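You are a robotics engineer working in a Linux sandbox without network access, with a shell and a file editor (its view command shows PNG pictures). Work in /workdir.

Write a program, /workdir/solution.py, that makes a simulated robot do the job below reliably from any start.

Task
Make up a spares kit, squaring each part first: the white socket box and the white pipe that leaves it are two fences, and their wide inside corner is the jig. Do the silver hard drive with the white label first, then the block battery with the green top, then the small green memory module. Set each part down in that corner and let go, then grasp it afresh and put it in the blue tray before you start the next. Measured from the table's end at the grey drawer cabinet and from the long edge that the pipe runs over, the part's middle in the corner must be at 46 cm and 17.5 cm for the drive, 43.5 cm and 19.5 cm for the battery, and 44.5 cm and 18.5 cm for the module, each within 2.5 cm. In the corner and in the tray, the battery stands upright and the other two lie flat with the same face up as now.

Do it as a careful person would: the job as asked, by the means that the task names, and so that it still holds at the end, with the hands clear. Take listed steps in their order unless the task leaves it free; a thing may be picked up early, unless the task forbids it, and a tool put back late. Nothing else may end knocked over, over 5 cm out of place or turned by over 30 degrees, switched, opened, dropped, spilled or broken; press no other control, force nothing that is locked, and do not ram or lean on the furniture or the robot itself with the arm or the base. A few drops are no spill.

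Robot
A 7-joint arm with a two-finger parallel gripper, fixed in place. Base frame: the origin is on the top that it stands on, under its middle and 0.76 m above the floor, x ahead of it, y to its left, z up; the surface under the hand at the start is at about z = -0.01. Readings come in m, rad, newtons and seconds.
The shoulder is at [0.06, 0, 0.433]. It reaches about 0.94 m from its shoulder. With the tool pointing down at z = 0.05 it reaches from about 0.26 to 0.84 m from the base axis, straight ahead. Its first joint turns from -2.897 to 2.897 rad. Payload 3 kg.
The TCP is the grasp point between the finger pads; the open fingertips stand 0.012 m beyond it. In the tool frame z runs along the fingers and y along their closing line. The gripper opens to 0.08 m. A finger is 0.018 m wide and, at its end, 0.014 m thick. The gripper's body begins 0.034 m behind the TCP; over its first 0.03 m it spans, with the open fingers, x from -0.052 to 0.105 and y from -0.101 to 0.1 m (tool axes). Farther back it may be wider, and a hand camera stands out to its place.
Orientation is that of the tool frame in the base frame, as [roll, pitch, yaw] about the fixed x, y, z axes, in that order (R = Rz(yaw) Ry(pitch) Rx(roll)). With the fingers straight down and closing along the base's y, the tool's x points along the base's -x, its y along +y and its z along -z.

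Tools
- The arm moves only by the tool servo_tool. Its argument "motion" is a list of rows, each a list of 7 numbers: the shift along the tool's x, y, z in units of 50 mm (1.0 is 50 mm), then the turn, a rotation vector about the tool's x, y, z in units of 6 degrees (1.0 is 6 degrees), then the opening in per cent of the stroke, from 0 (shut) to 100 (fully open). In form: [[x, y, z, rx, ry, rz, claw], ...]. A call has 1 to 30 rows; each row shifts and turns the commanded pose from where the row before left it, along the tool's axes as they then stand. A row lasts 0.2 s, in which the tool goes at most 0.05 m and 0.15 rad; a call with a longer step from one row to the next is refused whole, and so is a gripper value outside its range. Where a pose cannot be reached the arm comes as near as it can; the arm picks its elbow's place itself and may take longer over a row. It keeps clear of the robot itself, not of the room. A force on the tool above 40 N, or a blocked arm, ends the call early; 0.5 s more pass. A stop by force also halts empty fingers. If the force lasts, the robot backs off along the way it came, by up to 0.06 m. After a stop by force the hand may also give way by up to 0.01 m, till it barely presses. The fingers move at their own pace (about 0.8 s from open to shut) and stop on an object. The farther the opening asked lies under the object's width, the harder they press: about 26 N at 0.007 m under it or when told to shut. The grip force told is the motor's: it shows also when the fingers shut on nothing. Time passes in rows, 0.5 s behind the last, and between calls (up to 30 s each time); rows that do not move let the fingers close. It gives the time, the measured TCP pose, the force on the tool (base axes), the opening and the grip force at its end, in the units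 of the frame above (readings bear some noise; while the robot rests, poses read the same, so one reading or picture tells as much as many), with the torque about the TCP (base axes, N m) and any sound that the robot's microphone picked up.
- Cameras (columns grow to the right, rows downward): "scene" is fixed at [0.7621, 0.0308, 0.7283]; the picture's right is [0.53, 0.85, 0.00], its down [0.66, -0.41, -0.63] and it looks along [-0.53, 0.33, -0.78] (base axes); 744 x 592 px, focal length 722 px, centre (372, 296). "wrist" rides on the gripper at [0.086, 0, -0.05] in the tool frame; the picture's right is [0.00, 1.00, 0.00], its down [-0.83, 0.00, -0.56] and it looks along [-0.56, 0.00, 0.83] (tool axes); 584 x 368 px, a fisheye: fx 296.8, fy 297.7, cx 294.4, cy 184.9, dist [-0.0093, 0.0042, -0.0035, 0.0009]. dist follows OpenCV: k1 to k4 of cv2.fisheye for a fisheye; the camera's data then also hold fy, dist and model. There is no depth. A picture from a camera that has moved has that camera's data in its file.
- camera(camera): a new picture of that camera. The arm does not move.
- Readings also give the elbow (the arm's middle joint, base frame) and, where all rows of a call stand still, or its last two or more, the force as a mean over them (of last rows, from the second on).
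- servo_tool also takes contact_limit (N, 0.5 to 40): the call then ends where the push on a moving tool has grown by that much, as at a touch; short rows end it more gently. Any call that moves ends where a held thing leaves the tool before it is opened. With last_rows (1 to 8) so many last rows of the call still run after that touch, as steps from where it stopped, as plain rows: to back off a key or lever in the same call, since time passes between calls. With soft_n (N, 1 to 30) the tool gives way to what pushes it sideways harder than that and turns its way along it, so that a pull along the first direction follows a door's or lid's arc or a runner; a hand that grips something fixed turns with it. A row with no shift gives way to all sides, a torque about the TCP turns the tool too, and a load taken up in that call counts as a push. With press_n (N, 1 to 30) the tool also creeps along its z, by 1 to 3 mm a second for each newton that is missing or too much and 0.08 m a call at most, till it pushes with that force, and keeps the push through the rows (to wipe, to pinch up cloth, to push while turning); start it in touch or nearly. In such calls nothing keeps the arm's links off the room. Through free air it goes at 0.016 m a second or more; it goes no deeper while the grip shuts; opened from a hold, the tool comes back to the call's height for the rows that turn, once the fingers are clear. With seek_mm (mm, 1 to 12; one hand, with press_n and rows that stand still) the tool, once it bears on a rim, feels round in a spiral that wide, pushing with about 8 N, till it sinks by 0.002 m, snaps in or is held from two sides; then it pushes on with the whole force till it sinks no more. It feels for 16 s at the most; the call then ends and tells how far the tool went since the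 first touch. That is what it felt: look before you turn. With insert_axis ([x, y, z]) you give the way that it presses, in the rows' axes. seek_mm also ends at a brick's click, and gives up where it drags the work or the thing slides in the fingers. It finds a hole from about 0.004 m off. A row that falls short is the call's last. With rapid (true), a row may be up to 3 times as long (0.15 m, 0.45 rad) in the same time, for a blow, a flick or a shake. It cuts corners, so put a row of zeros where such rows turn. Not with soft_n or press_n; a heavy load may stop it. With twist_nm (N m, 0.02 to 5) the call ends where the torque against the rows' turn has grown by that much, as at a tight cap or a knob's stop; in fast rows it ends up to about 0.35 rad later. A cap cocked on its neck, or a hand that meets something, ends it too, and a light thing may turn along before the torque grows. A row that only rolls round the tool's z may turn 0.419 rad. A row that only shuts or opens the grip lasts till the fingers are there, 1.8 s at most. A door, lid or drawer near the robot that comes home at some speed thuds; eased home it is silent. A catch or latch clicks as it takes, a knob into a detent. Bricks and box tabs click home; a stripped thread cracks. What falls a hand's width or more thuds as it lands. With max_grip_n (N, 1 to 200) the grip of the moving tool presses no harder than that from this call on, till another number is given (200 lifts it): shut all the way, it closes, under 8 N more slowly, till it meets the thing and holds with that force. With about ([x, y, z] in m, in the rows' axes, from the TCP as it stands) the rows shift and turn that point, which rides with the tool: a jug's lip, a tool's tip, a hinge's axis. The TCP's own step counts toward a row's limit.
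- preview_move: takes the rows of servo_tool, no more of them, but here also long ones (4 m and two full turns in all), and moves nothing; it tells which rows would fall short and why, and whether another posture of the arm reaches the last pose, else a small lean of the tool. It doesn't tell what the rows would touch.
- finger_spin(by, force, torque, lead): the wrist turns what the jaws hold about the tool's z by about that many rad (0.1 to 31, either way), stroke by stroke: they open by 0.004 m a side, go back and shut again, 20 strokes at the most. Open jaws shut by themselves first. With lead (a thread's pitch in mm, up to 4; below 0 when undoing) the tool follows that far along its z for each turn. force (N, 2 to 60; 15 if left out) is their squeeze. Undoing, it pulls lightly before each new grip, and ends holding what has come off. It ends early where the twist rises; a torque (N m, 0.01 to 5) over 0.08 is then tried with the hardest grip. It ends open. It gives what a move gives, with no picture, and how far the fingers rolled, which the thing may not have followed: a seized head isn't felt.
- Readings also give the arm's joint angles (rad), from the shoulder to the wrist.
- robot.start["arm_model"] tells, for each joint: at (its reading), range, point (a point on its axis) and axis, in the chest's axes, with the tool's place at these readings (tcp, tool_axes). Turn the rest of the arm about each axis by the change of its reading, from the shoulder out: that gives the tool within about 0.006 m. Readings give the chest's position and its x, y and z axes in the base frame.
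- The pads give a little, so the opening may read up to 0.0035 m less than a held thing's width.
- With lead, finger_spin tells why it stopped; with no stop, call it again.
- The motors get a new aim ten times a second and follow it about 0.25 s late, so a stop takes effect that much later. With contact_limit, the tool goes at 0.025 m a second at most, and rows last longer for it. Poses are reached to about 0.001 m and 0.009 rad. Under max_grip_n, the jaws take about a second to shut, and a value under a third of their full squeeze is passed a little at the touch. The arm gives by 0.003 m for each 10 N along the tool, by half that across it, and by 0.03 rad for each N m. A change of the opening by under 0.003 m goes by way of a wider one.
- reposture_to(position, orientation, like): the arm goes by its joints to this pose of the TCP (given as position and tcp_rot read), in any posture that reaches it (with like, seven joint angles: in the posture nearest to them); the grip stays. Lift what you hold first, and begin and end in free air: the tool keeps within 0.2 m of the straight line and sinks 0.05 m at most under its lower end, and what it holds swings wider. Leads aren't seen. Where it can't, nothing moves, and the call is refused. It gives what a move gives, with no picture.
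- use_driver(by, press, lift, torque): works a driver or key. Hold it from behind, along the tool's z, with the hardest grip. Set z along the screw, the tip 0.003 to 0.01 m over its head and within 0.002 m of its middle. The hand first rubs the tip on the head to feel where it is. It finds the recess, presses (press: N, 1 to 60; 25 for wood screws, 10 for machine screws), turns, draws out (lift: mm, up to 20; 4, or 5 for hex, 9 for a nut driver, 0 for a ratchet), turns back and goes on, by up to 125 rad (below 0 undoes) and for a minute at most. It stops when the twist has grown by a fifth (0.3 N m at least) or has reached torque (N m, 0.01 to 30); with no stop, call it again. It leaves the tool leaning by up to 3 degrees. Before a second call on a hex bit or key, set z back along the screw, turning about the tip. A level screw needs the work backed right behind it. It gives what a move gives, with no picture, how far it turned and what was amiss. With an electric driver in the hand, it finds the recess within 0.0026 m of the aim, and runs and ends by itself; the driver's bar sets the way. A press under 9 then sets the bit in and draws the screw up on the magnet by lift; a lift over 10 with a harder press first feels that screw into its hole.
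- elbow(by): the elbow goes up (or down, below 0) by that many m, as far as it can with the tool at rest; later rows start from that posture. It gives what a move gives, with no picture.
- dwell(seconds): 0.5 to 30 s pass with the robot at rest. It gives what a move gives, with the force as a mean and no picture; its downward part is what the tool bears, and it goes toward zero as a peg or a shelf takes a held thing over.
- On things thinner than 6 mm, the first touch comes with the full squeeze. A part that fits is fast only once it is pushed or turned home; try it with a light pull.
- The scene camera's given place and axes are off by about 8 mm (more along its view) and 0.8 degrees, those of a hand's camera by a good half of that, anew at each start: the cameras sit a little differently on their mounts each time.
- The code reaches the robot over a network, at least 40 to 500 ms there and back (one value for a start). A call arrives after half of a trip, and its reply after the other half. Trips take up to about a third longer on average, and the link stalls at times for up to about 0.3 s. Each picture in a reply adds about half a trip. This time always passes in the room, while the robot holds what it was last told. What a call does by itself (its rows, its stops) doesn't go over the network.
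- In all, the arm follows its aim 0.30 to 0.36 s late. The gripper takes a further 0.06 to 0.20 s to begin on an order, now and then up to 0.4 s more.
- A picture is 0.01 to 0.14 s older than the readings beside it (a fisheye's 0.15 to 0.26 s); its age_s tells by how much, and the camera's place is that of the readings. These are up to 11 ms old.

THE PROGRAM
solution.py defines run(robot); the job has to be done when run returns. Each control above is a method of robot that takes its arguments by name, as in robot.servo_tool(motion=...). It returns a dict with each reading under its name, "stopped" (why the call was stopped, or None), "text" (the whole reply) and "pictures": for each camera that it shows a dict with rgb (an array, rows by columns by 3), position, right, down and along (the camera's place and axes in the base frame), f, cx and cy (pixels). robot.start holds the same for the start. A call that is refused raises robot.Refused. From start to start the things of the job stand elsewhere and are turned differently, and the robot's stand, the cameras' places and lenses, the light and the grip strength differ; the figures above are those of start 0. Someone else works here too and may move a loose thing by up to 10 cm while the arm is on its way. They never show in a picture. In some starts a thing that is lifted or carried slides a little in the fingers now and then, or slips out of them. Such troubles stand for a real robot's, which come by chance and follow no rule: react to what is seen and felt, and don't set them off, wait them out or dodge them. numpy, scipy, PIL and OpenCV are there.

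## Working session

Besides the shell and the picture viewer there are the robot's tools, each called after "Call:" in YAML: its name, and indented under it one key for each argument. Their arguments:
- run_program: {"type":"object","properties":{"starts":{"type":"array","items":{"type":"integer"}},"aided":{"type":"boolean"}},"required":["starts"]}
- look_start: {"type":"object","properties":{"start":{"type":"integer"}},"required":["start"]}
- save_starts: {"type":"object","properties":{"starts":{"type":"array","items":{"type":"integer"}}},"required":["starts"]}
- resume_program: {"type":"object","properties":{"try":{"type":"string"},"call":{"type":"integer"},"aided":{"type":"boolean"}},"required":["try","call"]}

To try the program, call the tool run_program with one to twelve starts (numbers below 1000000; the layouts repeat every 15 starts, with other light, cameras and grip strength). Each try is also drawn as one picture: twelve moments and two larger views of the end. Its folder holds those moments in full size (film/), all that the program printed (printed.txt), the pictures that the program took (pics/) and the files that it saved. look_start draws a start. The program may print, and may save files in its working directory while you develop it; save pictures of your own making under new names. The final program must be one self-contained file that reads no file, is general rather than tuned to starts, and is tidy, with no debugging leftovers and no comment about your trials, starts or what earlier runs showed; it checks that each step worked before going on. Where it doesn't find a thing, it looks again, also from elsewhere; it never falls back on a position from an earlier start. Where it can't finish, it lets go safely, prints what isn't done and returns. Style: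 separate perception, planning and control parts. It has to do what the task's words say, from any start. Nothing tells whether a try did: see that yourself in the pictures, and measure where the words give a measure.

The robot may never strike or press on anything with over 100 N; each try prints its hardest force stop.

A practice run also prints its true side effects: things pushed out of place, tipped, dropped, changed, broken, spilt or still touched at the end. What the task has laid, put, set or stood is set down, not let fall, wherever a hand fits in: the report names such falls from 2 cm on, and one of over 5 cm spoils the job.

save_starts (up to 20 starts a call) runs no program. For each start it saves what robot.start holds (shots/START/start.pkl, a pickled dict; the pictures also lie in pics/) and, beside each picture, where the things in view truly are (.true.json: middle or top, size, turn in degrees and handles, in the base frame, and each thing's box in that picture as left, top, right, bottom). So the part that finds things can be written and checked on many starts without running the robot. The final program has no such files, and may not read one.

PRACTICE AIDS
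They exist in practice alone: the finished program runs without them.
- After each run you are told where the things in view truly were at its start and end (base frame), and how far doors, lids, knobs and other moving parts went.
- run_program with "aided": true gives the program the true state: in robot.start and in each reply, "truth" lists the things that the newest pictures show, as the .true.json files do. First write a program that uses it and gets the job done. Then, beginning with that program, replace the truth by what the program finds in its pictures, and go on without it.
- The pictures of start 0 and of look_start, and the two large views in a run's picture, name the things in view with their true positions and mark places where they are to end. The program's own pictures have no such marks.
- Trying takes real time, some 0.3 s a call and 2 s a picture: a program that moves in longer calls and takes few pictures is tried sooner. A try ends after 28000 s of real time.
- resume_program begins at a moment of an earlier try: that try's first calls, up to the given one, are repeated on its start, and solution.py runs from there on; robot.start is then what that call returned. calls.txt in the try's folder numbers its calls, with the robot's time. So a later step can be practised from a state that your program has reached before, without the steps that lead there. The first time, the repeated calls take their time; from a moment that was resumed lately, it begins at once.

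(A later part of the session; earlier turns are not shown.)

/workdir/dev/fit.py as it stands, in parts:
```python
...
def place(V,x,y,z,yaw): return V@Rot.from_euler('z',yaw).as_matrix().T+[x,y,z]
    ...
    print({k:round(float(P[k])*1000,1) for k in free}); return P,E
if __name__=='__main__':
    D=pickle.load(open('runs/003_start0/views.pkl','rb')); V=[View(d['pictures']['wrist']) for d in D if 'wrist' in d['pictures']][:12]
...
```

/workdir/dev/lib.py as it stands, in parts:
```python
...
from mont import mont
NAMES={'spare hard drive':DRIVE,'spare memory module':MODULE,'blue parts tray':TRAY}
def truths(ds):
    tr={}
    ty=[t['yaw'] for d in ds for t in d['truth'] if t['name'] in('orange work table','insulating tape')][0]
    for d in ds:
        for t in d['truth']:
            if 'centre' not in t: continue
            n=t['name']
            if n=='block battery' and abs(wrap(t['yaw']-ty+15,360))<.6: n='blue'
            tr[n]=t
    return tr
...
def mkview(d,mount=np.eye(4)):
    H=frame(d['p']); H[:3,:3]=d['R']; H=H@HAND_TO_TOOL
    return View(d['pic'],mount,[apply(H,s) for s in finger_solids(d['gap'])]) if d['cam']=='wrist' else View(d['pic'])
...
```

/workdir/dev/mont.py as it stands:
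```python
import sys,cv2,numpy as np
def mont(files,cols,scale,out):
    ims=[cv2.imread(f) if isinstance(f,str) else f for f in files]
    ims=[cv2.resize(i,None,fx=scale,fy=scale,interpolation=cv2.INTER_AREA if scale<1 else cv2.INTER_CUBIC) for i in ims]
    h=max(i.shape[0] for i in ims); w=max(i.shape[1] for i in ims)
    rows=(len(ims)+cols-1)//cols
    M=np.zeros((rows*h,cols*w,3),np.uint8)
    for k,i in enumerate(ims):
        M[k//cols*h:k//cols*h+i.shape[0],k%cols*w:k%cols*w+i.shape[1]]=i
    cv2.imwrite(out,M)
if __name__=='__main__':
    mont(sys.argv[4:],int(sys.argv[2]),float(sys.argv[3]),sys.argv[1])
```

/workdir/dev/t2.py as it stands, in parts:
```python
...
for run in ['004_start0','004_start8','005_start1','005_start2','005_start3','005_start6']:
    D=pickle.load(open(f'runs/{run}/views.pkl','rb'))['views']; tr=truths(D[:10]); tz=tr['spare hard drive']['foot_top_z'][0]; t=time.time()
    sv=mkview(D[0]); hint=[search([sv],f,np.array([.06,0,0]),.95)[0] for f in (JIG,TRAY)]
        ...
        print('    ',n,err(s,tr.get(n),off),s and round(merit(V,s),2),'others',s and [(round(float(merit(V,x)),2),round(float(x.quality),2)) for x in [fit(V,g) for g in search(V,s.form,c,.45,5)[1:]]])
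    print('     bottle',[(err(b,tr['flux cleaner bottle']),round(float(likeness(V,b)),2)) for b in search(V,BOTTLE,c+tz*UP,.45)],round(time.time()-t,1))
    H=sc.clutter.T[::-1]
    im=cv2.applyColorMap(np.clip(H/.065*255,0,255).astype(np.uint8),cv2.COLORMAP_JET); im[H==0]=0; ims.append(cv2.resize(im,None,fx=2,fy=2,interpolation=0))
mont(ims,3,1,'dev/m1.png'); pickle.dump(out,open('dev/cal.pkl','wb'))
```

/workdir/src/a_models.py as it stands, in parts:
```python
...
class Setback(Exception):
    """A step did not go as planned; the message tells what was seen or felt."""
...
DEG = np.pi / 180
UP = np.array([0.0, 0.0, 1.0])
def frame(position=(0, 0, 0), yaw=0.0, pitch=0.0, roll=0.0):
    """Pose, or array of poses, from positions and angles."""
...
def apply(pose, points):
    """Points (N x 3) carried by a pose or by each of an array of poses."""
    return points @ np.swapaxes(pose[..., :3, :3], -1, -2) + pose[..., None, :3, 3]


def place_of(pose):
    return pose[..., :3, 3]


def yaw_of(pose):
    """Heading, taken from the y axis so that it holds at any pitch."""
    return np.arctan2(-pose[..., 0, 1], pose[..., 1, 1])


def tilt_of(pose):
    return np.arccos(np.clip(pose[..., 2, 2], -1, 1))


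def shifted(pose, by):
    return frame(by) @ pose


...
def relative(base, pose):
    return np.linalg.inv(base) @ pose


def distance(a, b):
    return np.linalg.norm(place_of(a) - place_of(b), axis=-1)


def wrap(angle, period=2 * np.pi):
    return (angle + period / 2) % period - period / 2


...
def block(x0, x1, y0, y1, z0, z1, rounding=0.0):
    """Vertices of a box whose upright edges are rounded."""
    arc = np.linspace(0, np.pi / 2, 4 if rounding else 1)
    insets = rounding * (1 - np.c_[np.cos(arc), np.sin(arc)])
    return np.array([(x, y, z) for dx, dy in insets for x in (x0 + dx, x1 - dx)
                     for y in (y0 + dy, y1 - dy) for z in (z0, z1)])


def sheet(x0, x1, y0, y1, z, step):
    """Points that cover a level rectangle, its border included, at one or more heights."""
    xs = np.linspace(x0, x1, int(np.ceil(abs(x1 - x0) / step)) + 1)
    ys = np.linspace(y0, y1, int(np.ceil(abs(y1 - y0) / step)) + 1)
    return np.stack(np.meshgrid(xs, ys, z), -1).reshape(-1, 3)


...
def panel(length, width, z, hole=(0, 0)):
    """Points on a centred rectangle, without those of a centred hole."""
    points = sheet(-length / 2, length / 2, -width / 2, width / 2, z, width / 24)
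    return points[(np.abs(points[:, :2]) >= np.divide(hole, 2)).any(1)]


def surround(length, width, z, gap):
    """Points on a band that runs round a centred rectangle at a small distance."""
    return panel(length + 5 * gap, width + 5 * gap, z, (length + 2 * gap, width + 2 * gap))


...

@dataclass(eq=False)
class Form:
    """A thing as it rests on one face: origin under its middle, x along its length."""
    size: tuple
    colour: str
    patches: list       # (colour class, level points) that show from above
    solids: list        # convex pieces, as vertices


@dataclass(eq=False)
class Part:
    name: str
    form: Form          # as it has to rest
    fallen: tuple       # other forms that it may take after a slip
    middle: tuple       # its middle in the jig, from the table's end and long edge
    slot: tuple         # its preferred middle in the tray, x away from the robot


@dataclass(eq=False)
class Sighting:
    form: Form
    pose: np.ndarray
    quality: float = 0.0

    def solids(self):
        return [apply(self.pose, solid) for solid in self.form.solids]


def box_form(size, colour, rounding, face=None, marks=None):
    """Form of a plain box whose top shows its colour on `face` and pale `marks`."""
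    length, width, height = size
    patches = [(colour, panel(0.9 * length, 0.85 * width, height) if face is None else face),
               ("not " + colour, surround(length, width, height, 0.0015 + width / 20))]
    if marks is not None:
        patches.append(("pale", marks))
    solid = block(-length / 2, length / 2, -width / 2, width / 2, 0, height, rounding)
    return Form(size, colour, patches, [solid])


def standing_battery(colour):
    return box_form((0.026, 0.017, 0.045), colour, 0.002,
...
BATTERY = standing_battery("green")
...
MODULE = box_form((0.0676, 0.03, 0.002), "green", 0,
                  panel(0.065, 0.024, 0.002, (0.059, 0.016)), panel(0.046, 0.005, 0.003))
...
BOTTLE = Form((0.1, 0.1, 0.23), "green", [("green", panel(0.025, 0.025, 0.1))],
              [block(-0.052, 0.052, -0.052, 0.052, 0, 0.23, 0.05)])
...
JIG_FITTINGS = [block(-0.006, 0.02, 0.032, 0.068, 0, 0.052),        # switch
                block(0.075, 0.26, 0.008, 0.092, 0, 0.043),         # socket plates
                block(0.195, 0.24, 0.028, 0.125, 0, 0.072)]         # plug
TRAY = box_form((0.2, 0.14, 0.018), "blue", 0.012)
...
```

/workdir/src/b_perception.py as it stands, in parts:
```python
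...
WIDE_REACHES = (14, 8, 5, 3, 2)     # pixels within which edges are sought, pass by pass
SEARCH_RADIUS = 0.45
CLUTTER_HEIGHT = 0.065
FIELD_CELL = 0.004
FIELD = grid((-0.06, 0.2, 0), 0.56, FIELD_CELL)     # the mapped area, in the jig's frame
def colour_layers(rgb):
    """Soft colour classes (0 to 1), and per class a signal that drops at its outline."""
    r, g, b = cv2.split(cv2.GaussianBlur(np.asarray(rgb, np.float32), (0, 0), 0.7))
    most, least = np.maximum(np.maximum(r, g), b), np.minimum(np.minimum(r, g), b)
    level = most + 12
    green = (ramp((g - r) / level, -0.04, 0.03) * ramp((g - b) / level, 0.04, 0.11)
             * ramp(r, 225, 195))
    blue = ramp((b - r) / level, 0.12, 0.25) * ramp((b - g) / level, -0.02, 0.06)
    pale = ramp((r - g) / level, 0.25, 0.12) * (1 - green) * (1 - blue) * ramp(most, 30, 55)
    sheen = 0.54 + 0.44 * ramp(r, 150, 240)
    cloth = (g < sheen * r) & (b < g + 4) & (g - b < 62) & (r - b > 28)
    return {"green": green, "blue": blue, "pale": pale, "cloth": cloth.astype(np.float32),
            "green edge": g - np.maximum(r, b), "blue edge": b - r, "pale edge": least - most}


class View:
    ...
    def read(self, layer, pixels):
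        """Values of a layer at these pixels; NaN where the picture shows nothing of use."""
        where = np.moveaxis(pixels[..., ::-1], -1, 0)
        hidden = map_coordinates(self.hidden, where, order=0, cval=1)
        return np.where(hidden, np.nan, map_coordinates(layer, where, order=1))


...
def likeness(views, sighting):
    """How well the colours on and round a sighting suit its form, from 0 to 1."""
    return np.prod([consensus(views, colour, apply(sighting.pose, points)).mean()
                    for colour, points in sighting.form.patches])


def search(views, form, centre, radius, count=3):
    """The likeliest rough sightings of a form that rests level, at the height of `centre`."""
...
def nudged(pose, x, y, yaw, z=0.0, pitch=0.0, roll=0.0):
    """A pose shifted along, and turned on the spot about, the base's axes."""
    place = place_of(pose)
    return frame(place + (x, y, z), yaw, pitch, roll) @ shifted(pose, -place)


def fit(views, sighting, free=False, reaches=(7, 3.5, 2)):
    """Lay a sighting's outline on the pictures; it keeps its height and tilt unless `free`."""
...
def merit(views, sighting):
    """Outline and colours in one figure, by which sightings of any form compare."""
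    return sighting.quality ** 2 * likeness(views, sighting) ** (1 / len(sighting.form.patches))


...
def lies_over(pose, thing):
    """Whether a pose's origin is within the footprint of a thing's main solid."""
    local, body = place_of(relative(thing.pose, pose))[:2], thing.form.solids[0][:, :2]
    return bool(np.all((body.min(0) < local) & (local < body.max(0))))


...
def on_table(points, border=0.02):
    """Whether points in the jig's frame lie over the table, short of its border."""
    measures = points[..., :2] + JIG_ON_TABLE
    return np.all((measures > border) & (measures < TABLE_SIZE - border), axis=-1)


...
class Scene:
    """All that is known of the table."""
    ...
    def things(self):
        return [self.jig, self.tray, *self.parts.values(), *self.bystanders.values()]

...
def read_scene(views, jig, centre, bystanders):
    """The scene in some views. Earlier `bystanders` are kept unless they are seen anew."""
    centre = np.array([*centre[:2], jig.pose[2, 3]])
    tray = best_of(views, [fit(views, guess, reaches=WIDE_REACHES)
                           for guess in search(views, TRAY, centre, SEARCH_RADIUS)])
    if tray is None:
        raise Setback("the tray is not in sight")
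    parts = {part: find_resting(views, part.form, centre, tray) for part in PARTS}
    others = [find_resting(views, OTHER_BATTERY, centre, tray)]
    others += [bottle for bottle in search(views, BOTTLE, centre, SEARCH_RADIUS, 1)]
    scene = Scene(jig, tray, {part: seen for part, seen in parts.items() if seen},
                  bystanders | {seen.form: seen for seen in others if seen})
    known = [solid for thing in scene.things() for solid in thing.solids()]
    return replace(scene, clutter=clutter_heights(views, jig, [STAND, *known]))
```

View /workdir/dev/m1.png

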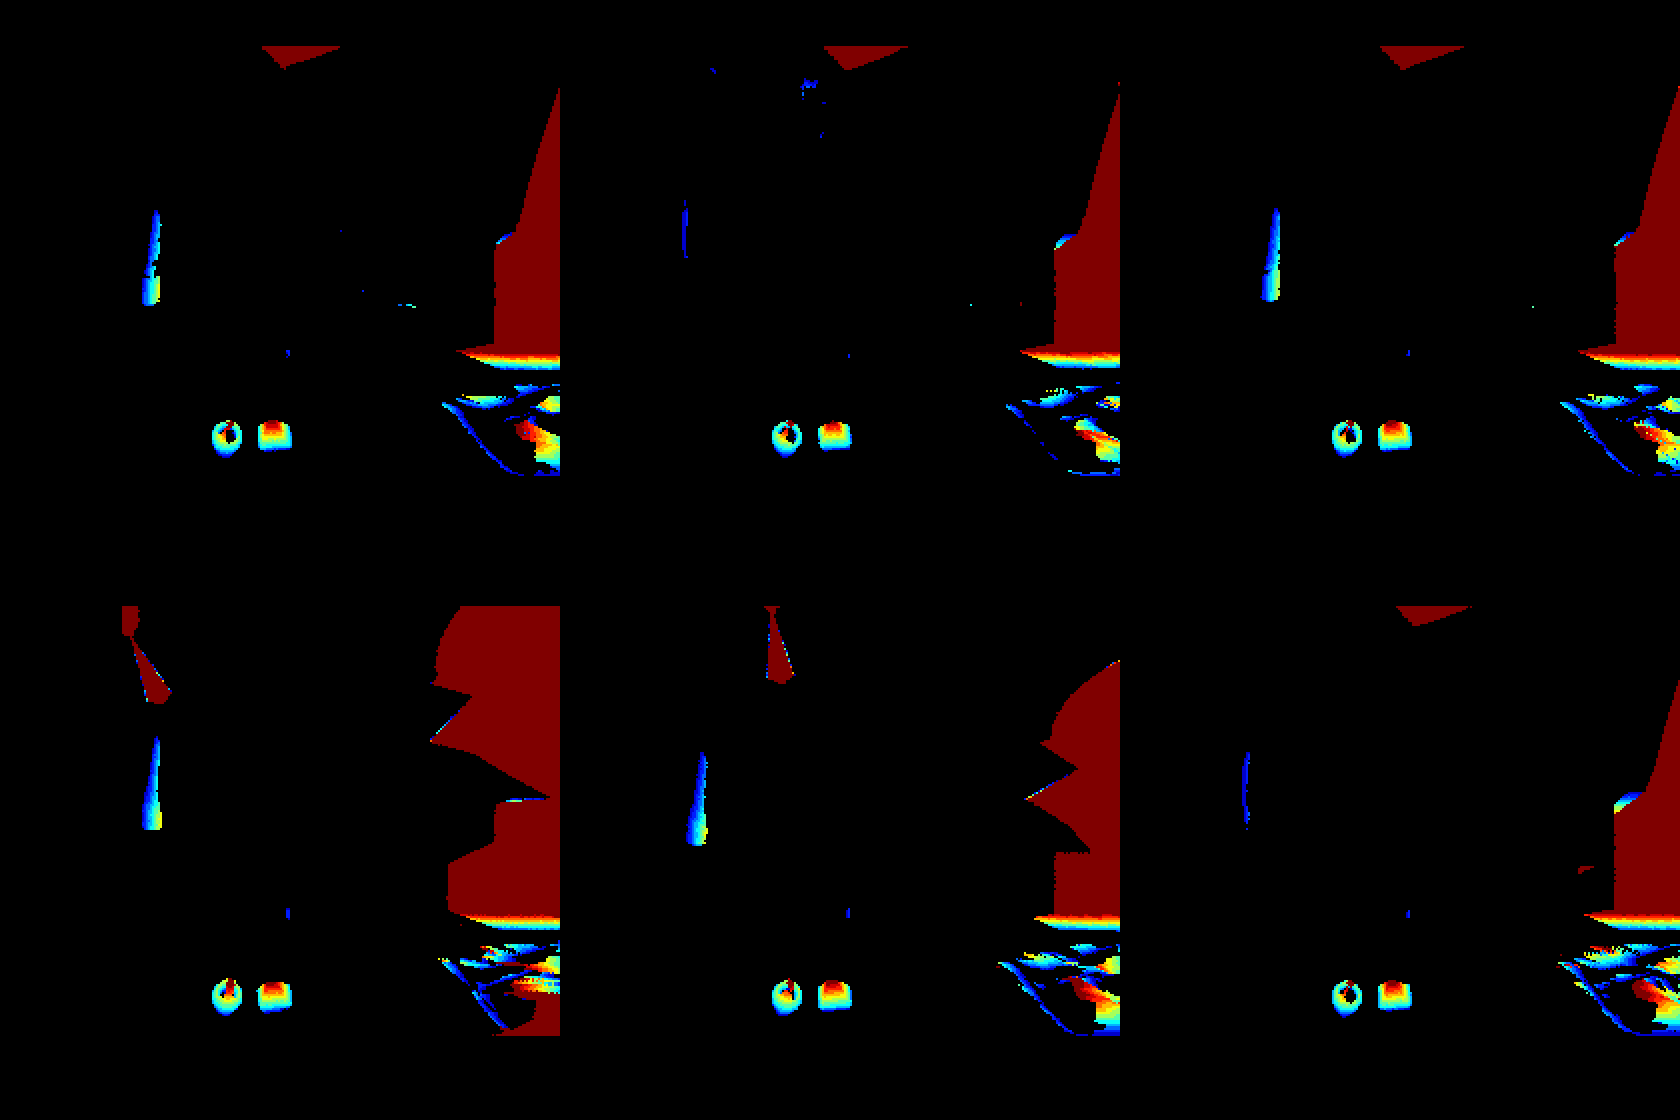

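```bash
cd /workdir && python - <<'EOF'
s=open('src/b_perception.py').read()
s=s.replace('''    cloth = (g < sheen * r) & (b < g + 4) & (g - b < 62) & (r - b > 28)
''','''    cloth = (g < sheen * r) & (b < g + 4) & (g - b < 62) & (r - b > 28)
    cloth &= r > 0.85 * cv2.morphologyEx(r, cv2.MORPH_CLOSE, np.ones((9, 9)))   # not a cable
''').replace('CLUTTER_HEIGHT = 0.065','CLUTTER_HEIGHT = 0.04   # up to here, things without a model are mapped')
open('src/b_perception.py','w').write(s)
s=open('src/a_models.py').read()
s=s.replace('''                block(0.075,''','''                block(-0.053, -0.033, 0.04, 0.06, 0, 0.007),        # mounting tab
                block(0.075,''')
open('src/a_models.py','w').write(s)
EOF
cat > dev/t3.py <<'EOF'
from lib import *
cal=pickle.load(open('dev/cal.pkl','rb'))
for run,(m,jp,tp,_) in cal.items():
    D=pickle.load(open(f'runs/{run}/views.pkl','rb'))['views']; tr=truths(D[:10]); V=[mkview(d,m) for d in D if d['tag']=='ring']
    b=tr['flux cleaner bottle']; B=frame(b['centre'],b['yaw']*DEG); c=(place_of(jp)+place_of(tp))/2
    o=[]
    for zs,w in (((.1,),.025),((.07,.135),.015),((.08,.14),.025),((.1,),.05)):
        F=replace(BOTTLE,patches=[('green',panel(w,w,z)) for z in zs]); g=search(V,F,c,.45,1)[0]; o.append((place_of(relative(B,g.pose))[:2]*1000).round())
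    for r,h in((.026,.08),(.03,.08),(.035,.08)):
        f=fit(V,Sighting(replace(BOTTLE,solids=[block(-r,r,-r,r,0,h,r)]),g.pose),reaches=WIDE_REACHES); o+=[(place_of(relative(B,f.pose))[:2]*1000).round(),round(f.quality,2)]
    print(run,*o)
    # hover fits
    rng=np.random.default_rng(0); o=[]
    for i,d in enumerate(D):
        w=d['tag'].split(' ',1)
        if w[0] in('low','corner','tray'):
            t=truths(D[:i+1])[w[1]]; F={**NAMES,'block battery':BATTERY}[w[1]]; off=90*(F is MODULE)
            P=frame((*t['centre'][:2],jp[2,3]+.003*(w[0]=='tray')),(t['yaw']+off)*DEG); v=[mkview(d,m)]
            s=fit(v,Sighting(F,nudged(P,*rng.normal(size=3)*(.002,.002,.04))),reaches=WIDE_REACHES)
            e=(d['R'].T@(place_of(s.pose)-place_of(P)))[:2]*1000
            o.append(f"{w[0][0]}{w[1].split()[-1][0]}:{e[0]:.1f},{e[1]:.1f} q{s.quality:.2f} m{merit(v,s):.2f}")
        if w[0] in('carried','lowered') and lies_over(frame(d['p']),Sighting(TRAY,tp)):
            v=[mkview(d,m)]; s=fit(v,Sighting(TRAY,tp),reaches=WIDE_REACHES); o.append(f"TRAY{w[0][0]} {distance(s.pose,tp)*1000:.1f} q{s.quality:.2f}")
    print('   ',' | '.join(o))
EOF
python dev/t3.py
```

```text
004_start0 [11.  1.] [28. -6.] [ 25. -12.] [11.  1.] [22.  2.] 0.42 [20.  4.] 0.31 [13.  8.] 0.22
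    ld:0.4,-0.0 q0.88 m0.64 | cd:-1.5,0.8 q0.76 m0.49 | ld:-0.8,0.7 q0.74 m0.47 | TRAYc 0.3 q0.65 | TRAYl 0.7 q0.85 | td:-0.2,0.2 q0.59 m0.32 | lb:-0.8,0.1 q0.88 m0.64 | cb:-1.1,0.2 q0.88 m0.69 | lb:-0.9,0.3 q0.89 m0.71 | TRAYc 1.5 q1.00 | TRAYl 1.2 q0.59 | tb:0.2,0.6 q0.68 m0.40 | lm:-0.3,0.4 q1.00 m0.83 | cm:-0.3,0.1 q0.98 m0.71 | lm:-0.5,0.1 q0.99 m0.75 | TRAYc 0.4 q0.75 | TRAYl 0.4 q0.76 | tm:-0.9,0.6 q0.67 m0.39
004_start8 [23. -1.] [26. -7.] [18. -3.] [12. -5.] [22.  1.] 0.47 [16.  4.] 0.43 [15.  6.] 0.16
    ld:0.1,0.2 q0.87 m0.64 | cd:-0.7,-0.3 q0.87 m0.68 | ld:-0.7,-0.2 q0.86 m0.67 | TRAYc 1.4 q0.75 | TRAYl 1.6 q0.84 | td:-0.0,-0.4 q0.67 m0.41 | lb:-0.7,-0.0 q0.87 m0.62 | cb:0.1,0.1 q0.88 m0.69 | lb:-0.1,0.1 q0.88 m0.69 | TRAYc 0.1 q0.75 | TRAYl 0.7 q0.59 | tb:0.5,-0.5 q0.59 m0.30 | lm:-0.3,-0.0 q1.00 m0.87 | cm:0.1,0.2 q0.96 m0.77 | lm:-0.0,0.4 q0.97 m0.80 | TRAYc 1.6 q0.65 | TRAYl 2.2 q0.73 | tm:-0.6,0.4 q0.69 m0.42
005_start1 [18. -1.] [ 27. -12.] [ 27. -12.] [10. -4.] [22.  1.] 0.47 [16.  3.] 0.42 [12. -2.] 0.33
    ld:0.5,-0.3 q0.95 m0.81 | cd:0.7,0.2 q0.88 m0.69 | ld:1.1,0.1 q0.85 m0.63 | TRAYc 1.0 q0.75 | TRAYl 2.3 q0.67 | td:0.0,0.2 q0.51 m0.23 | lb:0.3,0.2 q0.88 m0.63 | cb:0.1,-0.4 q0.88 m0.70 | lb:-0.3,-0.4 q0.88 m0.69 | TRAYc 0.8 q0.93 | TRAYl 1.1 q0.61 | tb:0.3,-0.4 q0.56 m0.26 | lm:0.2,-0.7 q1.00 m0.86 | cm:0.3,0.4 q1.00 m0.86 | lm:0.4,0.5 q0.88 m0.65 | lm:8.4,-3.3 q0.18 m0.01 | TRAYc 1.0 q0.76 | TRAYl 1.5 q0.74 | tm:0.1,-0.1 q0.66 m0.38
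005_start2 [16. -3.] [29. -5.] [29. -5.] [16. -3.] [22.  0.] 0.54 [19.  3.] 0.41 [11.  5.] 0.23
    ld:-0.9,0.1 q0.99 m0.89 | cd:-1.0,-0.3 q0.81 m0.53 | ld:-1.1,-0.6 q0.81 m0.53 | TRAYc 2.6 q0.53 | TRAYl 3.4 q0.57 | td:-2.1,-0.6 q0.67 m0.40 | lb:0.6,0.2 q0.90 m0.72 | cb:-1.6,-0.3 q0.88 m0.69 | lb:-1.3,-0.3 q0.86 m0.67 | TRAYc 1.1 q0.83 | TRAYl 1.8 q0.61 | tb:-0.7,-0.3 q0.58 m0.29 | lm:-1.4,0.2 q1.00 m0.86 | cm:-0.9,-0.0 q0.99 m0.83 | lm:-1.1,0.2 q0.99 m0.84 | TRAYc 0.6 q0.82 | TRAYl 0.5 q0.82 | tm:0.3,1.5 q0.50 m0.20
005_start3 [17. -1.] [24. -5.] [19. -7.] [11. -3.] [23.  0.] 0.53 [17.  2.] 0.35 [14. -2.] 0.27
    ld:-0.8,-0.2 q0.99 m0.89 | cd:-0.8,-0.6 q0.81 m0.52 | ld:-0.4,-0.6 q0.81 m0.52 | TRAYc 1.3 q0.67 | TRAYl 1.8 q0.60 | td:-0.8,-0.1 q0.74 m0.49 | lb:0.3,-0.2 q0.87 m0.69 | lb:0.4,0.6 q0.38 m0.04 | cb:5.7,0.4 q0.68 m0.14 | lb:3.0,0.2 q0.68 m0.15 | TRAYc 0.7 q0.91 | TRAYl 1.1 q0.61 | tb:6.6,-0.9 q0.40 m0.05 | lm:-0.1,-0.5 q1.00 m0.88 | cm:0.0,-0.1 q1.00 m0.87 | lm:0.0,-0.3 q1.00 m0.87 | TRAYc 1.2 q0.54 | TRAYl 1.6 q0.51 | tm:-0.3,0.5 q0.68 m0.41
005_start6 [10. -1.] [26. -8.] [29. -3.] [15. -3.] [23.  2.] 0.44 [19.  3.] 0.42 [14.  2.] 0.23
    ld:-0.3,0.6 q0.92 m0.76 | cd:-0.7,0.2 q0.92 m0.76 | ld:-0.5,0.4 q0.90 m0.73 | TRAYc 1.5 q0.76 | TRAYl 2.0 q0.65 | td:-1.1,0.3 q0.62 m0.35 | lb:-0.6,0.5 q0.86 m0.60 | cb:-0.0,0.2 q0.83 m0.62 | lb:-0.2,0.3 q0.88 m0.69 | TRAYc 1.6 q0.76 | TRAYl 2.3 q0.55 | tb:-0.5,0.9 q0.51 m0.22 | lm:-0.6,0.0 q1.00 m0.84 | cm:-0.7,-0.4 q0.92 m0.61 | lm:-0.6,-0.2 q0.97 m0.66 | TRAYc 1.8 q0.79 | TRAYl 1.3 q0.77 | tm:-1.4,0.1 q0.59 m0.31
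```

```bash
cd /workdir && python - <<'EOF'
s=open('src/a_models.py').read()
i=s.index('@dataclass(eq=False)\nclass Form')
s=s[:i]+'''@dataclass(eq=False)
class Form:
    """A thing as it rests on one face: origin under its middle, x along its length."""
    size: tuple
    colour: str
    patches: list       # (colour class, level points) that show from above
    solids: list        # convex pieces, as vertices, that make its outline
    bulk: list          # convex pieces that the hand has to keep clear of


@dataclass(eq=False)
class Part:
    name: str
    form: Form          # as it has to rest
    fallen: tuple       # its forms when it has tipped over
    middle: tuple       # its middle in the jig, from the table's end and long edge
    slot: tuple         # its preferred middle in the tray, x away from the robot


@dataclass(eq=False)
class Sighting:
    form: Form
    pose: np.ndarray
    quality: float = 0.0        # share of its outline that the pictures confirm

    def solids(self):
        return [apply(self.pose, solid) for solid in self.form.solids]


def box_form(size, colour, rounding, face=None, marks=None):
    """Form of a plain box whose top shows its colour on `face` and pale `marks`."""
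    length, width, height = size
    patches = [(colour, panel(0.9 * length, 0.85 * width, height) if face is None else face),
               ("not " + colour, surround(length, width, height, 0.0015 + width / 20))]
    if marks is not None:
        patches.append(("pale", marks))
    solid = block(-length / 2, length / 2, -width / 2, width / 2, 0, height, rounding)
    return Form(size, colour, patches, [solid], [solid])


def battery_form(colour):
    """An upright block battery: a coloured top with two pale studs."""
    return box_form((0.026, 0.017, 0.045), colour, 0.002,
                    face=panel(0.023, 0.014, 0.045, (0.03, 0.009)),
                    marks=panel(0.016, 0.003, 0.048, (0.01, 0.01)))


def jig_form():
    """Socket box and pipe. Origin in their wide inside corner, x along the box."""
    box = block(-0.033, 0.267, 0, 0.1, 0, 0.0395, 0.005)
    pipe = np.array([(0.008 * np.cos(a) - 0.008, y, 0.009 + 0.008 * np.sin(a))
                     for a in np.arange(24) * 15 * DEG for y in (-0.2, 0)])
    tab = block(-0.053, -0.033, 0.04, 0.06, 0, 0.007)
    switch = block(-0.006, 0.02, 0.032, 0.068, 0, 0.052)
    sockets = block(0.075, 0.26, 0.008, 0.092, 0, 0.043)
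    plug = block(0.195, 0.24, 0.028, 0.125, 0, 0.072)
    beside_box = surround(0.3, 0.1, 0.02, 0.012) + (0.117, 0.05, 0)
    on_pipe = sheet(-0.012, -0.004, -0.18, -0.03, 0.012, 0.004)
    beside_pipe = np.r_[on_pipe - (0.028, 0, 0), on_pipe + (0.028, 0, 0)]
    patches = [("pale", sheet(-0.028, 0.262, 0.005, 0.095, 0.04, 0.004)), ("pale", on_pipe),
               ("cloth", beside_box), ("not pale", beside_pipe)]
    return Form((0.3, 0.1, 0.04), "pale", patches, [box, pipe],
                [box, pipe, tab, switch, sockets, plug])


def tray_form():
    walls = [wall for side in (-1, 1) for wall in (
        block(0.096 * side, 0.1 * side, -0.07, 0.07, 0, 0.018),
        block(-0.1, 0.1, 0.066 * side, 0.07 * side, 0, 0.018))]
    return replace(box_form((0.2, 0.14, 0.018), "blue", 0.012),
                   bulk=[block(-0.1, 0.1, -0.07, 0.07, 0, TRAY_FLOOR), *walls])


def bottle_form():
    """The spray bottle; its bulk takes in its nozzle, wherever that points."""
    return Form((0.052, 0.052, 0.23), "green", [("green", panel(0.025, 0.025, 0.1))],
                [block(-0.026, 0.026, -0.026, 0.026, 0, 0.08, 0.026)],
                [block(-0.064, 0.064, -0.064, 0.064, 0, 0.23, 0.06)])


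def finger_solids(gap):
    """Tip and shank of both fingers in the hand's frame."""
    inner = gap / 2
    return [solid for side in (-1, 1) for solid in (
        block(-0.009, 0.009, side * inner, side * (inner + 0.014), -FINGERTIP, 0.009),
        block(-0.011, 0.011, side * inner, side * (inner + 0.026), 0.009, 0.04))]


TABLE_SIZE = np.array([1.84, 0.9])
JIG_ON_TABLE = np.array([0.398, 0.215])     # the corner, from the table's end and long edge
MIDDLE_TOLERANCE = 0.025
TRAY_FLOOR = 0.003
TRAY_ROOM = np.array([0.091, 0.061])        # half size of the floor that parts may use

JIG, TRAY, BOTTLE = jig_form(), tray_form(), bottle_form()
DRIVE = box_form((0.1, 0.07, 0.007), "pale", 0.002)
BATTERY, OTHER_BATTERY = battery_form("green"), battery_form("blue")
LYING_BATTERIES = (box_form((0.045, 0.017, 0.026), "green", 0.002),
                   box_form((0.045, 0.026, 0.017), "green", 0.002))
MODULE = box_form((0.0676, 0.03, 0.002), "green", 0,
                  face=panel(0.065, 0.024, 0.002, (0.059, 0.016)), marks=panel(0.046, 0.005, 0.003))
PARTS = (Part("hard drive", DRIVE, (), (0.46, 0.175), (-0.034, 0.0)),
         Part("battery", BATTERY, LYING_BATTERIES, (0.435, 0.195), (0.056, 0.043)),
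         Part("memory module", MODULE, (), (0.445, 0.185), (0.05, -0.023)))

# The hand's frame: origin at the TCP, z up the hand, y along the closing line, camera at -x.
HAND_TO_TOOL = frame(pitch=np.pi)
STROKE = 0.08
FINGERTIP = 0.0122
STAND = block(-0.21, 0.145, -0.13, 0.23, 0, 0.1)    # the plate that carries the arm


'''
open('src/a_models.py','w').write(s)
s=open('src/b_perception.py').read()
s=s.replace("others += [bottle for bottle in search(views, BOTTLE, centre, SEARCH_RADIUS, 1)]","""others += [fit(views, bottle, reaches=WIDE_REACHES)
               for bottle in search(views, BOTTLE, centre, SEARCH_RADIUS, 1)
               if likeness(views, bottle) > 0.75]""")
open('src/b_perception.py','w').write(s)
EOF
cat > src/c_planning.py <<'EOF'
# ======================================================================================
# Planning
# ======================================================================================

SHOULDER = np.array([0.06, 0.0, 0.433])
UPPER_ARM, FOREARM, ELBOW_OFFSET = 0.316, 0.384, 0.0825
WRIST_OFFSET, HAND_LENGTH = 0.088, 0.207
MID_SPIN = 45 * DEG     # the middle of the last joint's range, as a heading of the hand
STANDOFF = 0.06         # height over a grip at which the hand stops to look
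HOP = 0.12              # longest move by the joints, which then stays close to a line

HAND_BODY = np.concatenate([sheet(-0.035, 0.035, -0.101, 0.101, (0.0315, 0.1), 0.015),
                            sheet(-0.108, 0.052, -0.03, 0.03, 0.0315, 0.015),
                            sheet(-0.05, 0.05, -0.05, 0.05, (0.11, 0.16), 0.025)])
WRIST_BODY = sheet(-0.15, 0.05, -0.06, 0.1, -0.06, 0.025)
CROWDING = ((0.003, np.inf), (0.006, 2.0), (0.01, 0.7), (0.016, 0.3))      # (margin, cost)


def azimuth_of(place):
    return np.arctan2(place[..., 1] - SHOULDER[1], place[..., 0] - SHOULDER[0])


def wrist_of(hand):
    """Level frame at the top of the hand, with x pointing away from the shoulder."""
    top = place_of(hand) + HAND_LENGTH * hand[..., :3, 2]
    return frame(top, azimuth_of(top))


def posture(hand):
    """Joint angles for a hand pose with the arm in an upright plane, and whether they do."""
    wrist = wrist_of(hand)
    local, offset = relative(wrist, hand), place_of(wrist) - SHOULDER
    lean = np.arctan2(local[..., 0, 2], local[..., 2, 2])
    spin = MID_SPIN + wrap(yaw_of(frame(pitch=-lean) @ local) - MID_SPIN)
    out = np.hypot(offset[..., 0], offset[..., 1]) - WRIST_OFFSET * np.cos(lean)
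    up = offset[..., 2] + WRIST_OFFSET * np.sin(lean)
    span, slope = np.hypot(out, up), np.arctan2(out, up)

    def splay(link, other_link):
        a, b = np.hypot(link, ELBOW_OFFSET), np.hypot(other_link, ELBOW_OFFSET)
        cosine = (a * a + span * span - b * b) / (2 * a * span)
        return np.arccos(np.clip(cosine, -1, 1)) + np.arctan2(ELBOW_OFFSET, link)

    upper, fore = slope - splay(UPPER_ARM, FOREARM), slope + splay(FOREARM, UPPER_ARM)
    bend = np.pi - fore + lean
    joints = np.broadcast_arrays(yaw_of(wrist), upper, 0, fore - upper, 0, bend, -spin)
    feasible = ((0.225 < span) & (span < 0.705) & (bend > -0.5) & (np.abs(joints[0]) < 2.8)
                & (np.abs(spin - MID_SPIN) < 155 * DEG) & (np.abs(local[..., 1, 2]) < 0.36))
    return np.stack(joints, -1), feasible


def finger_points(gap):
    """Points on the downward faces of the fingers."""
    return np.concatenate([underside(solid, 0.005) for solid in finger_solids(gap)])


def underside(solid, step):
    low, high = solid.min(0), solid.max(0)
    return sheet(low[0], high[0], low[1], high[1], low[2], step)


def filling(form, step=0.005):
    """Points on the bottom and the top of a form."""
    bottom = underside(form.solids[0], step)
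    return np.r_[bottom, bottom + form.size[2] * UP]


def hover(hand):
    return shifted(hand, STANDOFF * UP)


class Terrain:
    """Height map of all in a scene that the hand has to keep clear of, but for one part."""
    CELL = FIELD_CELL / 2

    def __init__(self, scene, without=None):
        self.from_base = np.linalg.inv(scene.jig.pose @ frame(FIELD[0, 0]))
        heights = cv2.resize(scene.clutter, None, fx=2, fy=2, interpolation=cv2.INTER_NEAREST)
        solids = [apply(thing.pose, solid) for thing in scene.things()
                  if thing is not scene.parts.get(without) for solid in thing.form.bulk]
        for solid in [STAND, *solids]:
            local = apply(self.from_base, solid)
            footprint = cv2.convexHull(np.round(local[:, 1::-1] / self.CELL).astype(np.int32))
            stamp = cv2.fillConvexPoly(np.zeros_like(heights), footprint, local[:, 2].max())
            heights = np.maximum(heights, stamp)
        self.widened = {0: heights}

    def clearances(self, points, margin=0.0):
        """Heights of points over the highest thing within `margin` of each."""
        if margin not in self.widened:
            reach = int(margin / self.CELL + 0.01)
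            disc = np.hypot(*np.ogrid[-reach:reach + 1, -reach:reach + 1]) < reach + 0.5
            self.widened[margin] = cv2.dilate(self.widened[0], disc.astype(np.uint8))
        heights, local = self.widened[margin], apply(self.from_base, points)
        cells = np.clip((local[..., :2] / self.CELL + 0.5).astype(int), 0, len(heights) - 1)
        return local[..., 2] - heights[cells[..., 0], cells[..., 1]]

    def crowding(self, poses, shape, scale=1.0):
        """For each pose of a shape, a cost for how near things stand; infinite at a touch."""
        costs, near = np.zeros(len(poses)), np.arange(len(poses))
        for margin, cost in reversed(CROWDING):
            clearances = self.clearances(apply(poses[near], shape), margin * scale)
            near = near[clearances.min(1) < -0.001]
            costs[near] = cost
        return costs

    def hindrance(self, hands, gap):
        """For each hand pose, a cost for coming down to it; infinite if that cannot be."""
        joints, feasible = posture(hands)
        costs = np.where(feasible & posture(hover(hands))[1],
                         0.04 * (joints[:, 6] + MID_SPIN) ** 2, np.inf)
        for poses, shape, scale in ((hands, finger_points(gap), 1), (hands, HAND_BODY, 3.5),
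                                    (wrist_of(hands), WRIST_BODY, 3.5)):
            open_ = np.isfinite(costs)
            costs[open_] += self.crowding(poses[open_], shape, scale)
        return costs


@dataclass
class Grip:
    hand: np.ndarray    # where the hand takes hold
    held: np.ndarray    # the part's pose in the hand's frame, once the pads have squared it
    width: float
    opening: float
    bite: float         # how far the fingertips reach down the part's sides
    cost: float


def grips_on(seen):
    """Ways to take a part by two opposite sides, with the closing line level."""
    length, width, height = seen.form.size
    bites = np.unique(np.clip(np.r_[height + 0.008, height * np.array([1, 0.75, 0.55, 0.4])],
                              0.002, 0.033))
    for quarter, offset, pitch, bite in itertools.product(
            range(4), (0, 0.12, -0.12, 0.24, -0.24, 0.34, -0.34), (0, -20 * DEG, 20 * DEG), bites):
        along, across = (width, length) if quarter % 2 else (length, width)
        if across > STROKE - 0.008:
            continue
        seat = frame(yaw=quarter * np.pi / 2) @ frame((offset * along, 0, height))
        pose = seen.pose @ seat
        heading, slope = np.arctan2(pose[1, 0], pose[0, 0]), -np.arcsin(pose[2, 0])
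        tip = FINGERTIP * np.cos(pitch) + 0.009 * abs(np.sin(pitch))
        sag = abs(pose[2, 1]) * across / 2
        hand = frame(place_of(pose) + (tip - bite - sag) * UP, heading, pitch)
        held = relative(hand, frame(place_of(pose), heading, slope) @ np.linalg.inv(seat))
        cost = 20 * offset ** 2 + 8 * abs(pitch) + 4 * (1 - bite / bites[-1]) + 30 * (across - width)
        yield Grip(hand, held, across, min(across + 0.014, STROKE), bite, cost)


def plan_transfer(terrain, seen, places, costs):
    """The best grip on a part together with the best of the places for it."""
    costs = costs + terrain.crowding(places, filling(seen.form))
    places, costs = places[np.isfinite(costs)], costs[np.isfinite(costs)]
    grips = [replace(grip, cost=grip.cost + terrain.hindrance(grip.hand[None], grip.opening)[0])
             for grip in grips_on(seen)]
    best, least = None, np.inf
    for grip in sorted(grips, key=lambda grip: grip.cost):
        hopeful = np.flatnonzero(grip.cost + costs < least)
        if not len(hopeful):
            break
        hands = places[hopeful] @ np.linalg.inv(grip.held)
        totals = (grip.cost + costs[hopeful] + terrain.hindrance(hands, grip.opening)
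                  + 3 * np.abs(relative(wrist_of(hands), hands)[:, 1, 2]))
        if totals.min() < least:
            best, least = (grip, places[hopeful[totals.argmin()]]), totals.min()
    if best is None:
        raise Setback("there is no room for the hand at the part or at its place")
    return best


def arrangements(spots, yaws):
    """Poses at every spot with every heading."""
    return frame(spots[:, None], yaws).reshape(-1, 4, 4)


def jig_places(scene, part):
    """Poses square to the fences and close to the part's given middle, with their costs."""
    middle = np.r_[part.middle - JIG_ON_TABLE, 0]
    local = arrangements(middle + sheet(-0.018, 0.018, -0.018, 0.018, 0, 0.002),
                         np.arange(4) * np.pi / 2)
    miss = distance(local, frame(middle)) / MIDDLE_TOLERANCE
    return scene.jig.pose @ local[miss < 0.7], 6 * miss[miss < 0.7] ** 2


def tray_places(scene, part):
    """Poses on the tray's floor; those that leave room for the other parts cost least."""
    tray = scene.tray.pose
    if tray[:3, 0] @ (place_of(tray) - SHOULDER) < 0:
        tray = tray @ frame(yaw=np.pi)
    local = arrangements(sheet(-0.08, 0.08, -0.052, 0.052, TRAY_FLOOR, 0.004),
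                         np.arange(4) * np.pi / 2)
    extent = np.abs(apply(local, part.form.solids[0])[..., :2]).max(1)
    local = local[(extent < TRAY_ROOM).all(1)]
    miss = np.linalg.norm(place_of(local)[:, :2] - part.slot, axis=1)
    length, width, _ = part.form.size
    return tray @ local, 60 * miss + 60 * (length - width) * np.abs(local[:, 0, 0])


def spare_places(scene, part):
    """Poses on the free table that give a leaning or fallen part its right rest again."""
    seen = scene.parts[part]
    spots = FIELD[::6, ::6][on_table(FIELD[::6, ::6], 0.08)]
    spots = apply(scene.jig.pose, spots)
    spots = spots[Terrain(scene, part).clearances(spots, 0.03 + seen.form.size[0] / 2) > -0.001]
    places = arrangements(spots, np.arange(36) * 10 * DEG)
    costs = 5 * distance(places, seen.pose)
    if seen.form is not part.form:
        length, _, height = seen.form.size
        places = places @ frame((height / 2, 0, length / 2), pitch=-np.pi / 2)
    return places, costs


def touch_pose(scene):
    """A hand pose on a free piece of the table in the jig's corner."""
    hands = scene.jig.pose @ frame(sheet(0.08, 0.18, -0.09, -0.17, FINGERTIP, 0.02), np.pi / 2)
    return hands[Terrain(scene).hindrance(hands, STROKE).argmin()]


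def lookouts(centre, height, turn=0.0):
    """Hand poses from which the camera sees a place on the table from all sides."""
    yaws = azimuth_of(centre) + turn + np.array([-80, -15, 50, 115, 180]) * DEG
    hands = frame(centre + height * UP, yaws) @ frame((0.085 - 0.5 * height, 0, 0))
    for hand in hands:
        outward = wrist_of(hand)[:3, 0]
        options = shifted(hand, np.outer(sorted(np.arange(-0.2, 0.2, 0.02), key=abs), outward))
        yield from options[posture(options)[1]][:1]


def coordinates(hand):
    """x, y, z, heading and pitch; the heading is wound as the last joint can follow it."""
    middle = yaw_of(wrist_of(hand)) + MID_SPIN
    return np.r_[place_of(hand), middle + wrap(yaw_of(hand) - middle), -np.arcsin(hand[2, 0])]


def hand_at(where):
    return frame(where[..., :3], where[..., 3], where[..., 4])


def effort(a, b):
    """Length of the move between two sets of coordinates, its turns included."""
    return np.linalg.norm((b - a) * (1, 1, 0.6, 0.05, 0.3), axis=-1)


def plan_route(terrain, start, goal, load, headroom):
    """Waypoints from over `start` to over `goal`, low and round tall things where that pays.

    `load` holds points on the fingers and on what they carry, in the hand's frame.
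    """
    a, b = coordinates(start), coordinates(goal)
    vias = np.array([a + (b - a) * (0.5, 0.5, rise, turn, rise) + (dx, dy, 0, 0, 0)
                     for dx, dy, _ in sheet(-0.16, 0.16, -0.16, 0.16, 0, 0.04)
                     for rise in (0, 0.5, 1) for turn in (0, 0.5, 1)])
    lengths = effort(a, vias) + effort(vias, b)
    best, least = None, np.inf
    for rank, index in enumerate(lengths.argsort()):
        if lengths[index] >= least:
            break
        corners = [a, vias[index], b] if rank else [a, b]
        knots = np.concatenate([[a]] + [np.linspace(p, q, int(effort(p, q) / HOP) + 2)[1:]
                                        for p, q in zip(corners, corners[1:])])
        hands = hand_at(np.linspace(knots[:-1], knots[1:], 7, axis=1))
        under_load = terrain.clearances(apply(hands, load), 0.012)
        lack = np.max([headroom - under_load.min((1, 2)),
                       0.015 - terrain.clearances(apply(hands, HAND_BODY), 0.021).min((1, 2)),
                       0.015 - terrain.clearances(apply(wrist_of(hands), WRIST_BODY),
                                                  0.0105).min((1, 2)),
                       np.zeros(len(hands))], axis=0)
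        lift = np.maximum(np.r_[lack, 0], np.r_[0, lack])
        roughness = (under_load.max(2) - under_load.mean(2)).mean(1)
        cost = effort(knots[:-1], knots[1:]) @ (1 + 30 * lack + 30 * roughness) + 2 * lift.max()
        knots[:, 2] += lift
        if cost < least and posture(hand_at(knots[1:]))[1].all():
            best, least = hand_at(knots), cost
    if best is None:
        raise Setback("the arm finds no way there")
    return best


EOF
cat > dev/t4.py <<'EOF'
# offline planning on all layouts from truth
from lib import *
import json
cal=pickle.load(open('dev/cal.pkl','rb'))
def scene_of(s):
    T=[{'truth':json.load(open(f'shots/{s}/pics/000_{c}.true.json'))['things']} for c in('scene','wrist')]; tr=truths(T)
    t=tr['insulating tape']; tz=t['foot_top_z'][0]; J=frame((*t['centre'][:2],tz),(t['yaw']+180)*DEG)@frame((.398-.23,.215-.10,0))
    def S(F,n,off=0): return Sighting(F,frame((*tr[n]['centre'][:2],tz),(tr[n]['yaw']+off)*DEG)) if n in tr else None
    cl=np.minimum(cal['004_start8'][3],.04)
    by={BOTTLE:Sighting(BOTTLE,J@frame((.098-.398,.12-.215,0)))}
    if 'blue' in tr: by[OTHER_BATTERY]=S(OTHER_BATTERY,'blue')
    parts=dict(zip(PARTS,(S(DRIVE,'spare hard drive'),S(BATTERY,'block battery'),S(MODULE,'spare memory module',90))))
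    return Scene(Sighting(JIG,J),S(TRAY,'blue parts tray'),{k:v for k,v in parts.items() if v},by,cl)
def render(sc,routes):
    T=Terrain(sc); im=cv2.applyColorMap(np.clip(T.widened[0]/.08*255,0,255).astype(np.uint8),cv2.COLORMAP_BONE)
    for k,r in enumerate(routes):
        P=np.round(apply(T.from_base,place_of(r))[:,1::-1]/T.CELL).astype(np.int32); cv2.polylines(im,[P],False,[(0,0,255),(0,255,0),(255,128,0)][k//2%3],1)
    return cv2.resize(np.ascontiguousarray(im.transpose(1,0,2)[::-1][130:500,80:420]),None,fx=1,fy=1)
if __name__=='__main__':
  ims=[]
  for s in map(int,sys.argv[1:]) if sys.argv[1:] else range(15):
    sc=scene_of(s); print('layout',s,[p.name for p in PARTS if p not in sc.parts]); routes=[]
    if sc.tray is None: continue
    for part in list(sc.parts):
        for where,base in((jig_places,sc.jig.pose),(tray_places,sc.tray.pose)):
            t=time.time(); T=Terrain(sc,part); seen=sc.parts[part]
            try:
                g,pl=plan_transfer(T,seen,*where(sc,part)); t1=time.time(); goal=pl@np.linalg.inv(g.held)
                r=plan_route(T,g.hand,goal,np.r_[finger_points(g.width),apply(g.held,filling(seen.form,.012))],max(.02,.012+.6*g.bite)); routes.append(r)
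            except Setback as e: print('   ',part.name,where.__name__,'FAIL',e); continue
            L=relative(base,pl)
            print(f"    {part.name[:7]} {where.__name__[:4]} t{t1-t:.1f}+{time.time()-t1:.1f} w{g.width} b{g.bite:.3f} off{g.held[0,3]*1000:.0f} p{tilt_of(g.hand)/DEG:.0f} c{g.cost:.1f} h{T.hindrance(goal[None],g.opening)[0]:.1f} at {(place_of(L)[:2]*1000).round()} {yaw_of(L)/DEG:.0f} z{((r[:,2,3]-g.hand[2,3])*1000).round()}")
            sc.parts[part]=replace(seen,pose=pl)
    ims.append(render(sc,routes))
  mont(ims,5,1,'dev/m1.png')
EOF
python dev/t4.py
```

```text
layout 0 []
    hard dr jig_ t0.5+0.5 w0.07 b0.005 off0 p0 c2.9 h0.6 at [ 66. -54.] -90 z[60. 60. 60. 63. 63.]
    hard dr tray t0.3+0.6 w0.07 b0.007 off-0 p0 c2.8 h0.0 at [24. -0.] 90 z[71. 73. 74. 38. 38.]
    battery jig_places FAIL there is no room for the hand at the part or at its place
    battery tray_places FAIL there is no room for the hand at the part or at its place
    memory  jig_ t0.2+0.5 w0.03 b0.002 off0 p0 c4.2 h1.0 at [ 47. -42.] 90 z[20. 20. 60. 60. 60.]
    memory  tray t0.3+0.5 w0.03 b0.002 off0 p0 c4.2 h2.0 at [-52.  20.] -90 z[72. 73. 73. 39.]
layout 1 []
    hard dr jig_ t0.5+0.5 w0.07 b0.007 off12 p0 c3.1 h0.6 at [ 66. -54.] -90 z[27. 72. 72. 72.]
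    hard dr tray t0.3+0.5 w0.07 b0.007 off-0 p0 c2.8 h0.0 at [24. -0.] 90 z[71. 73. 74. 38. 38.]
    battery jig_places FAIL there is no room for the hand at the part or at its place
    battery tray_places FAIL there is no room for the hand at the part or at its place
    memory  jig_ t0.3+0.5 w0.03 b0.002 off-0 p0 c4.2 h1.0 at [ 47. -42.] 90 z[20. 23. 60. 60. 60. 60.]
    memory  tray t0.3+0.5 w0.03 b0.002 off0 p0 c4.2 h2.0 at [-52.  12.] -90 z[71. 74. 72. 38.]Traceback (most recent call last):
  File "/workdir/dev/t4.py", line 22, in <module>
    sc=scene_of(s); print('layout',s,[p.name for p in PARTS if p not in sc.parts]); routes=[]
  File "/workdir/dev/t4.py", line 6, in scene_of
    T=[{'truth':json.load(open(f'shots/{s}/pics/000_{c}.true.json'))['things']} for c in('scene','wrist')]; tr=truths(T)
                                                                                                               ~~~~~~^^^
  File "/workdir/dev/lib.py", line 9, in truths
    ty=[t['yaw'] for d in ds for t in d['truth'] if t['name'] in('orange work table','insulating tape')][0]
       ~~~~~~~~~~~~~~~~~~~~~~~~~~~~~~~~~~~~~~~~~~~~~~~~~~~~~~~~~~~~~~~~~~~~~~~~~~~~~~~~~~~~~~~~~~~~~~~~~^^^
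IndexError: list index out of range
```

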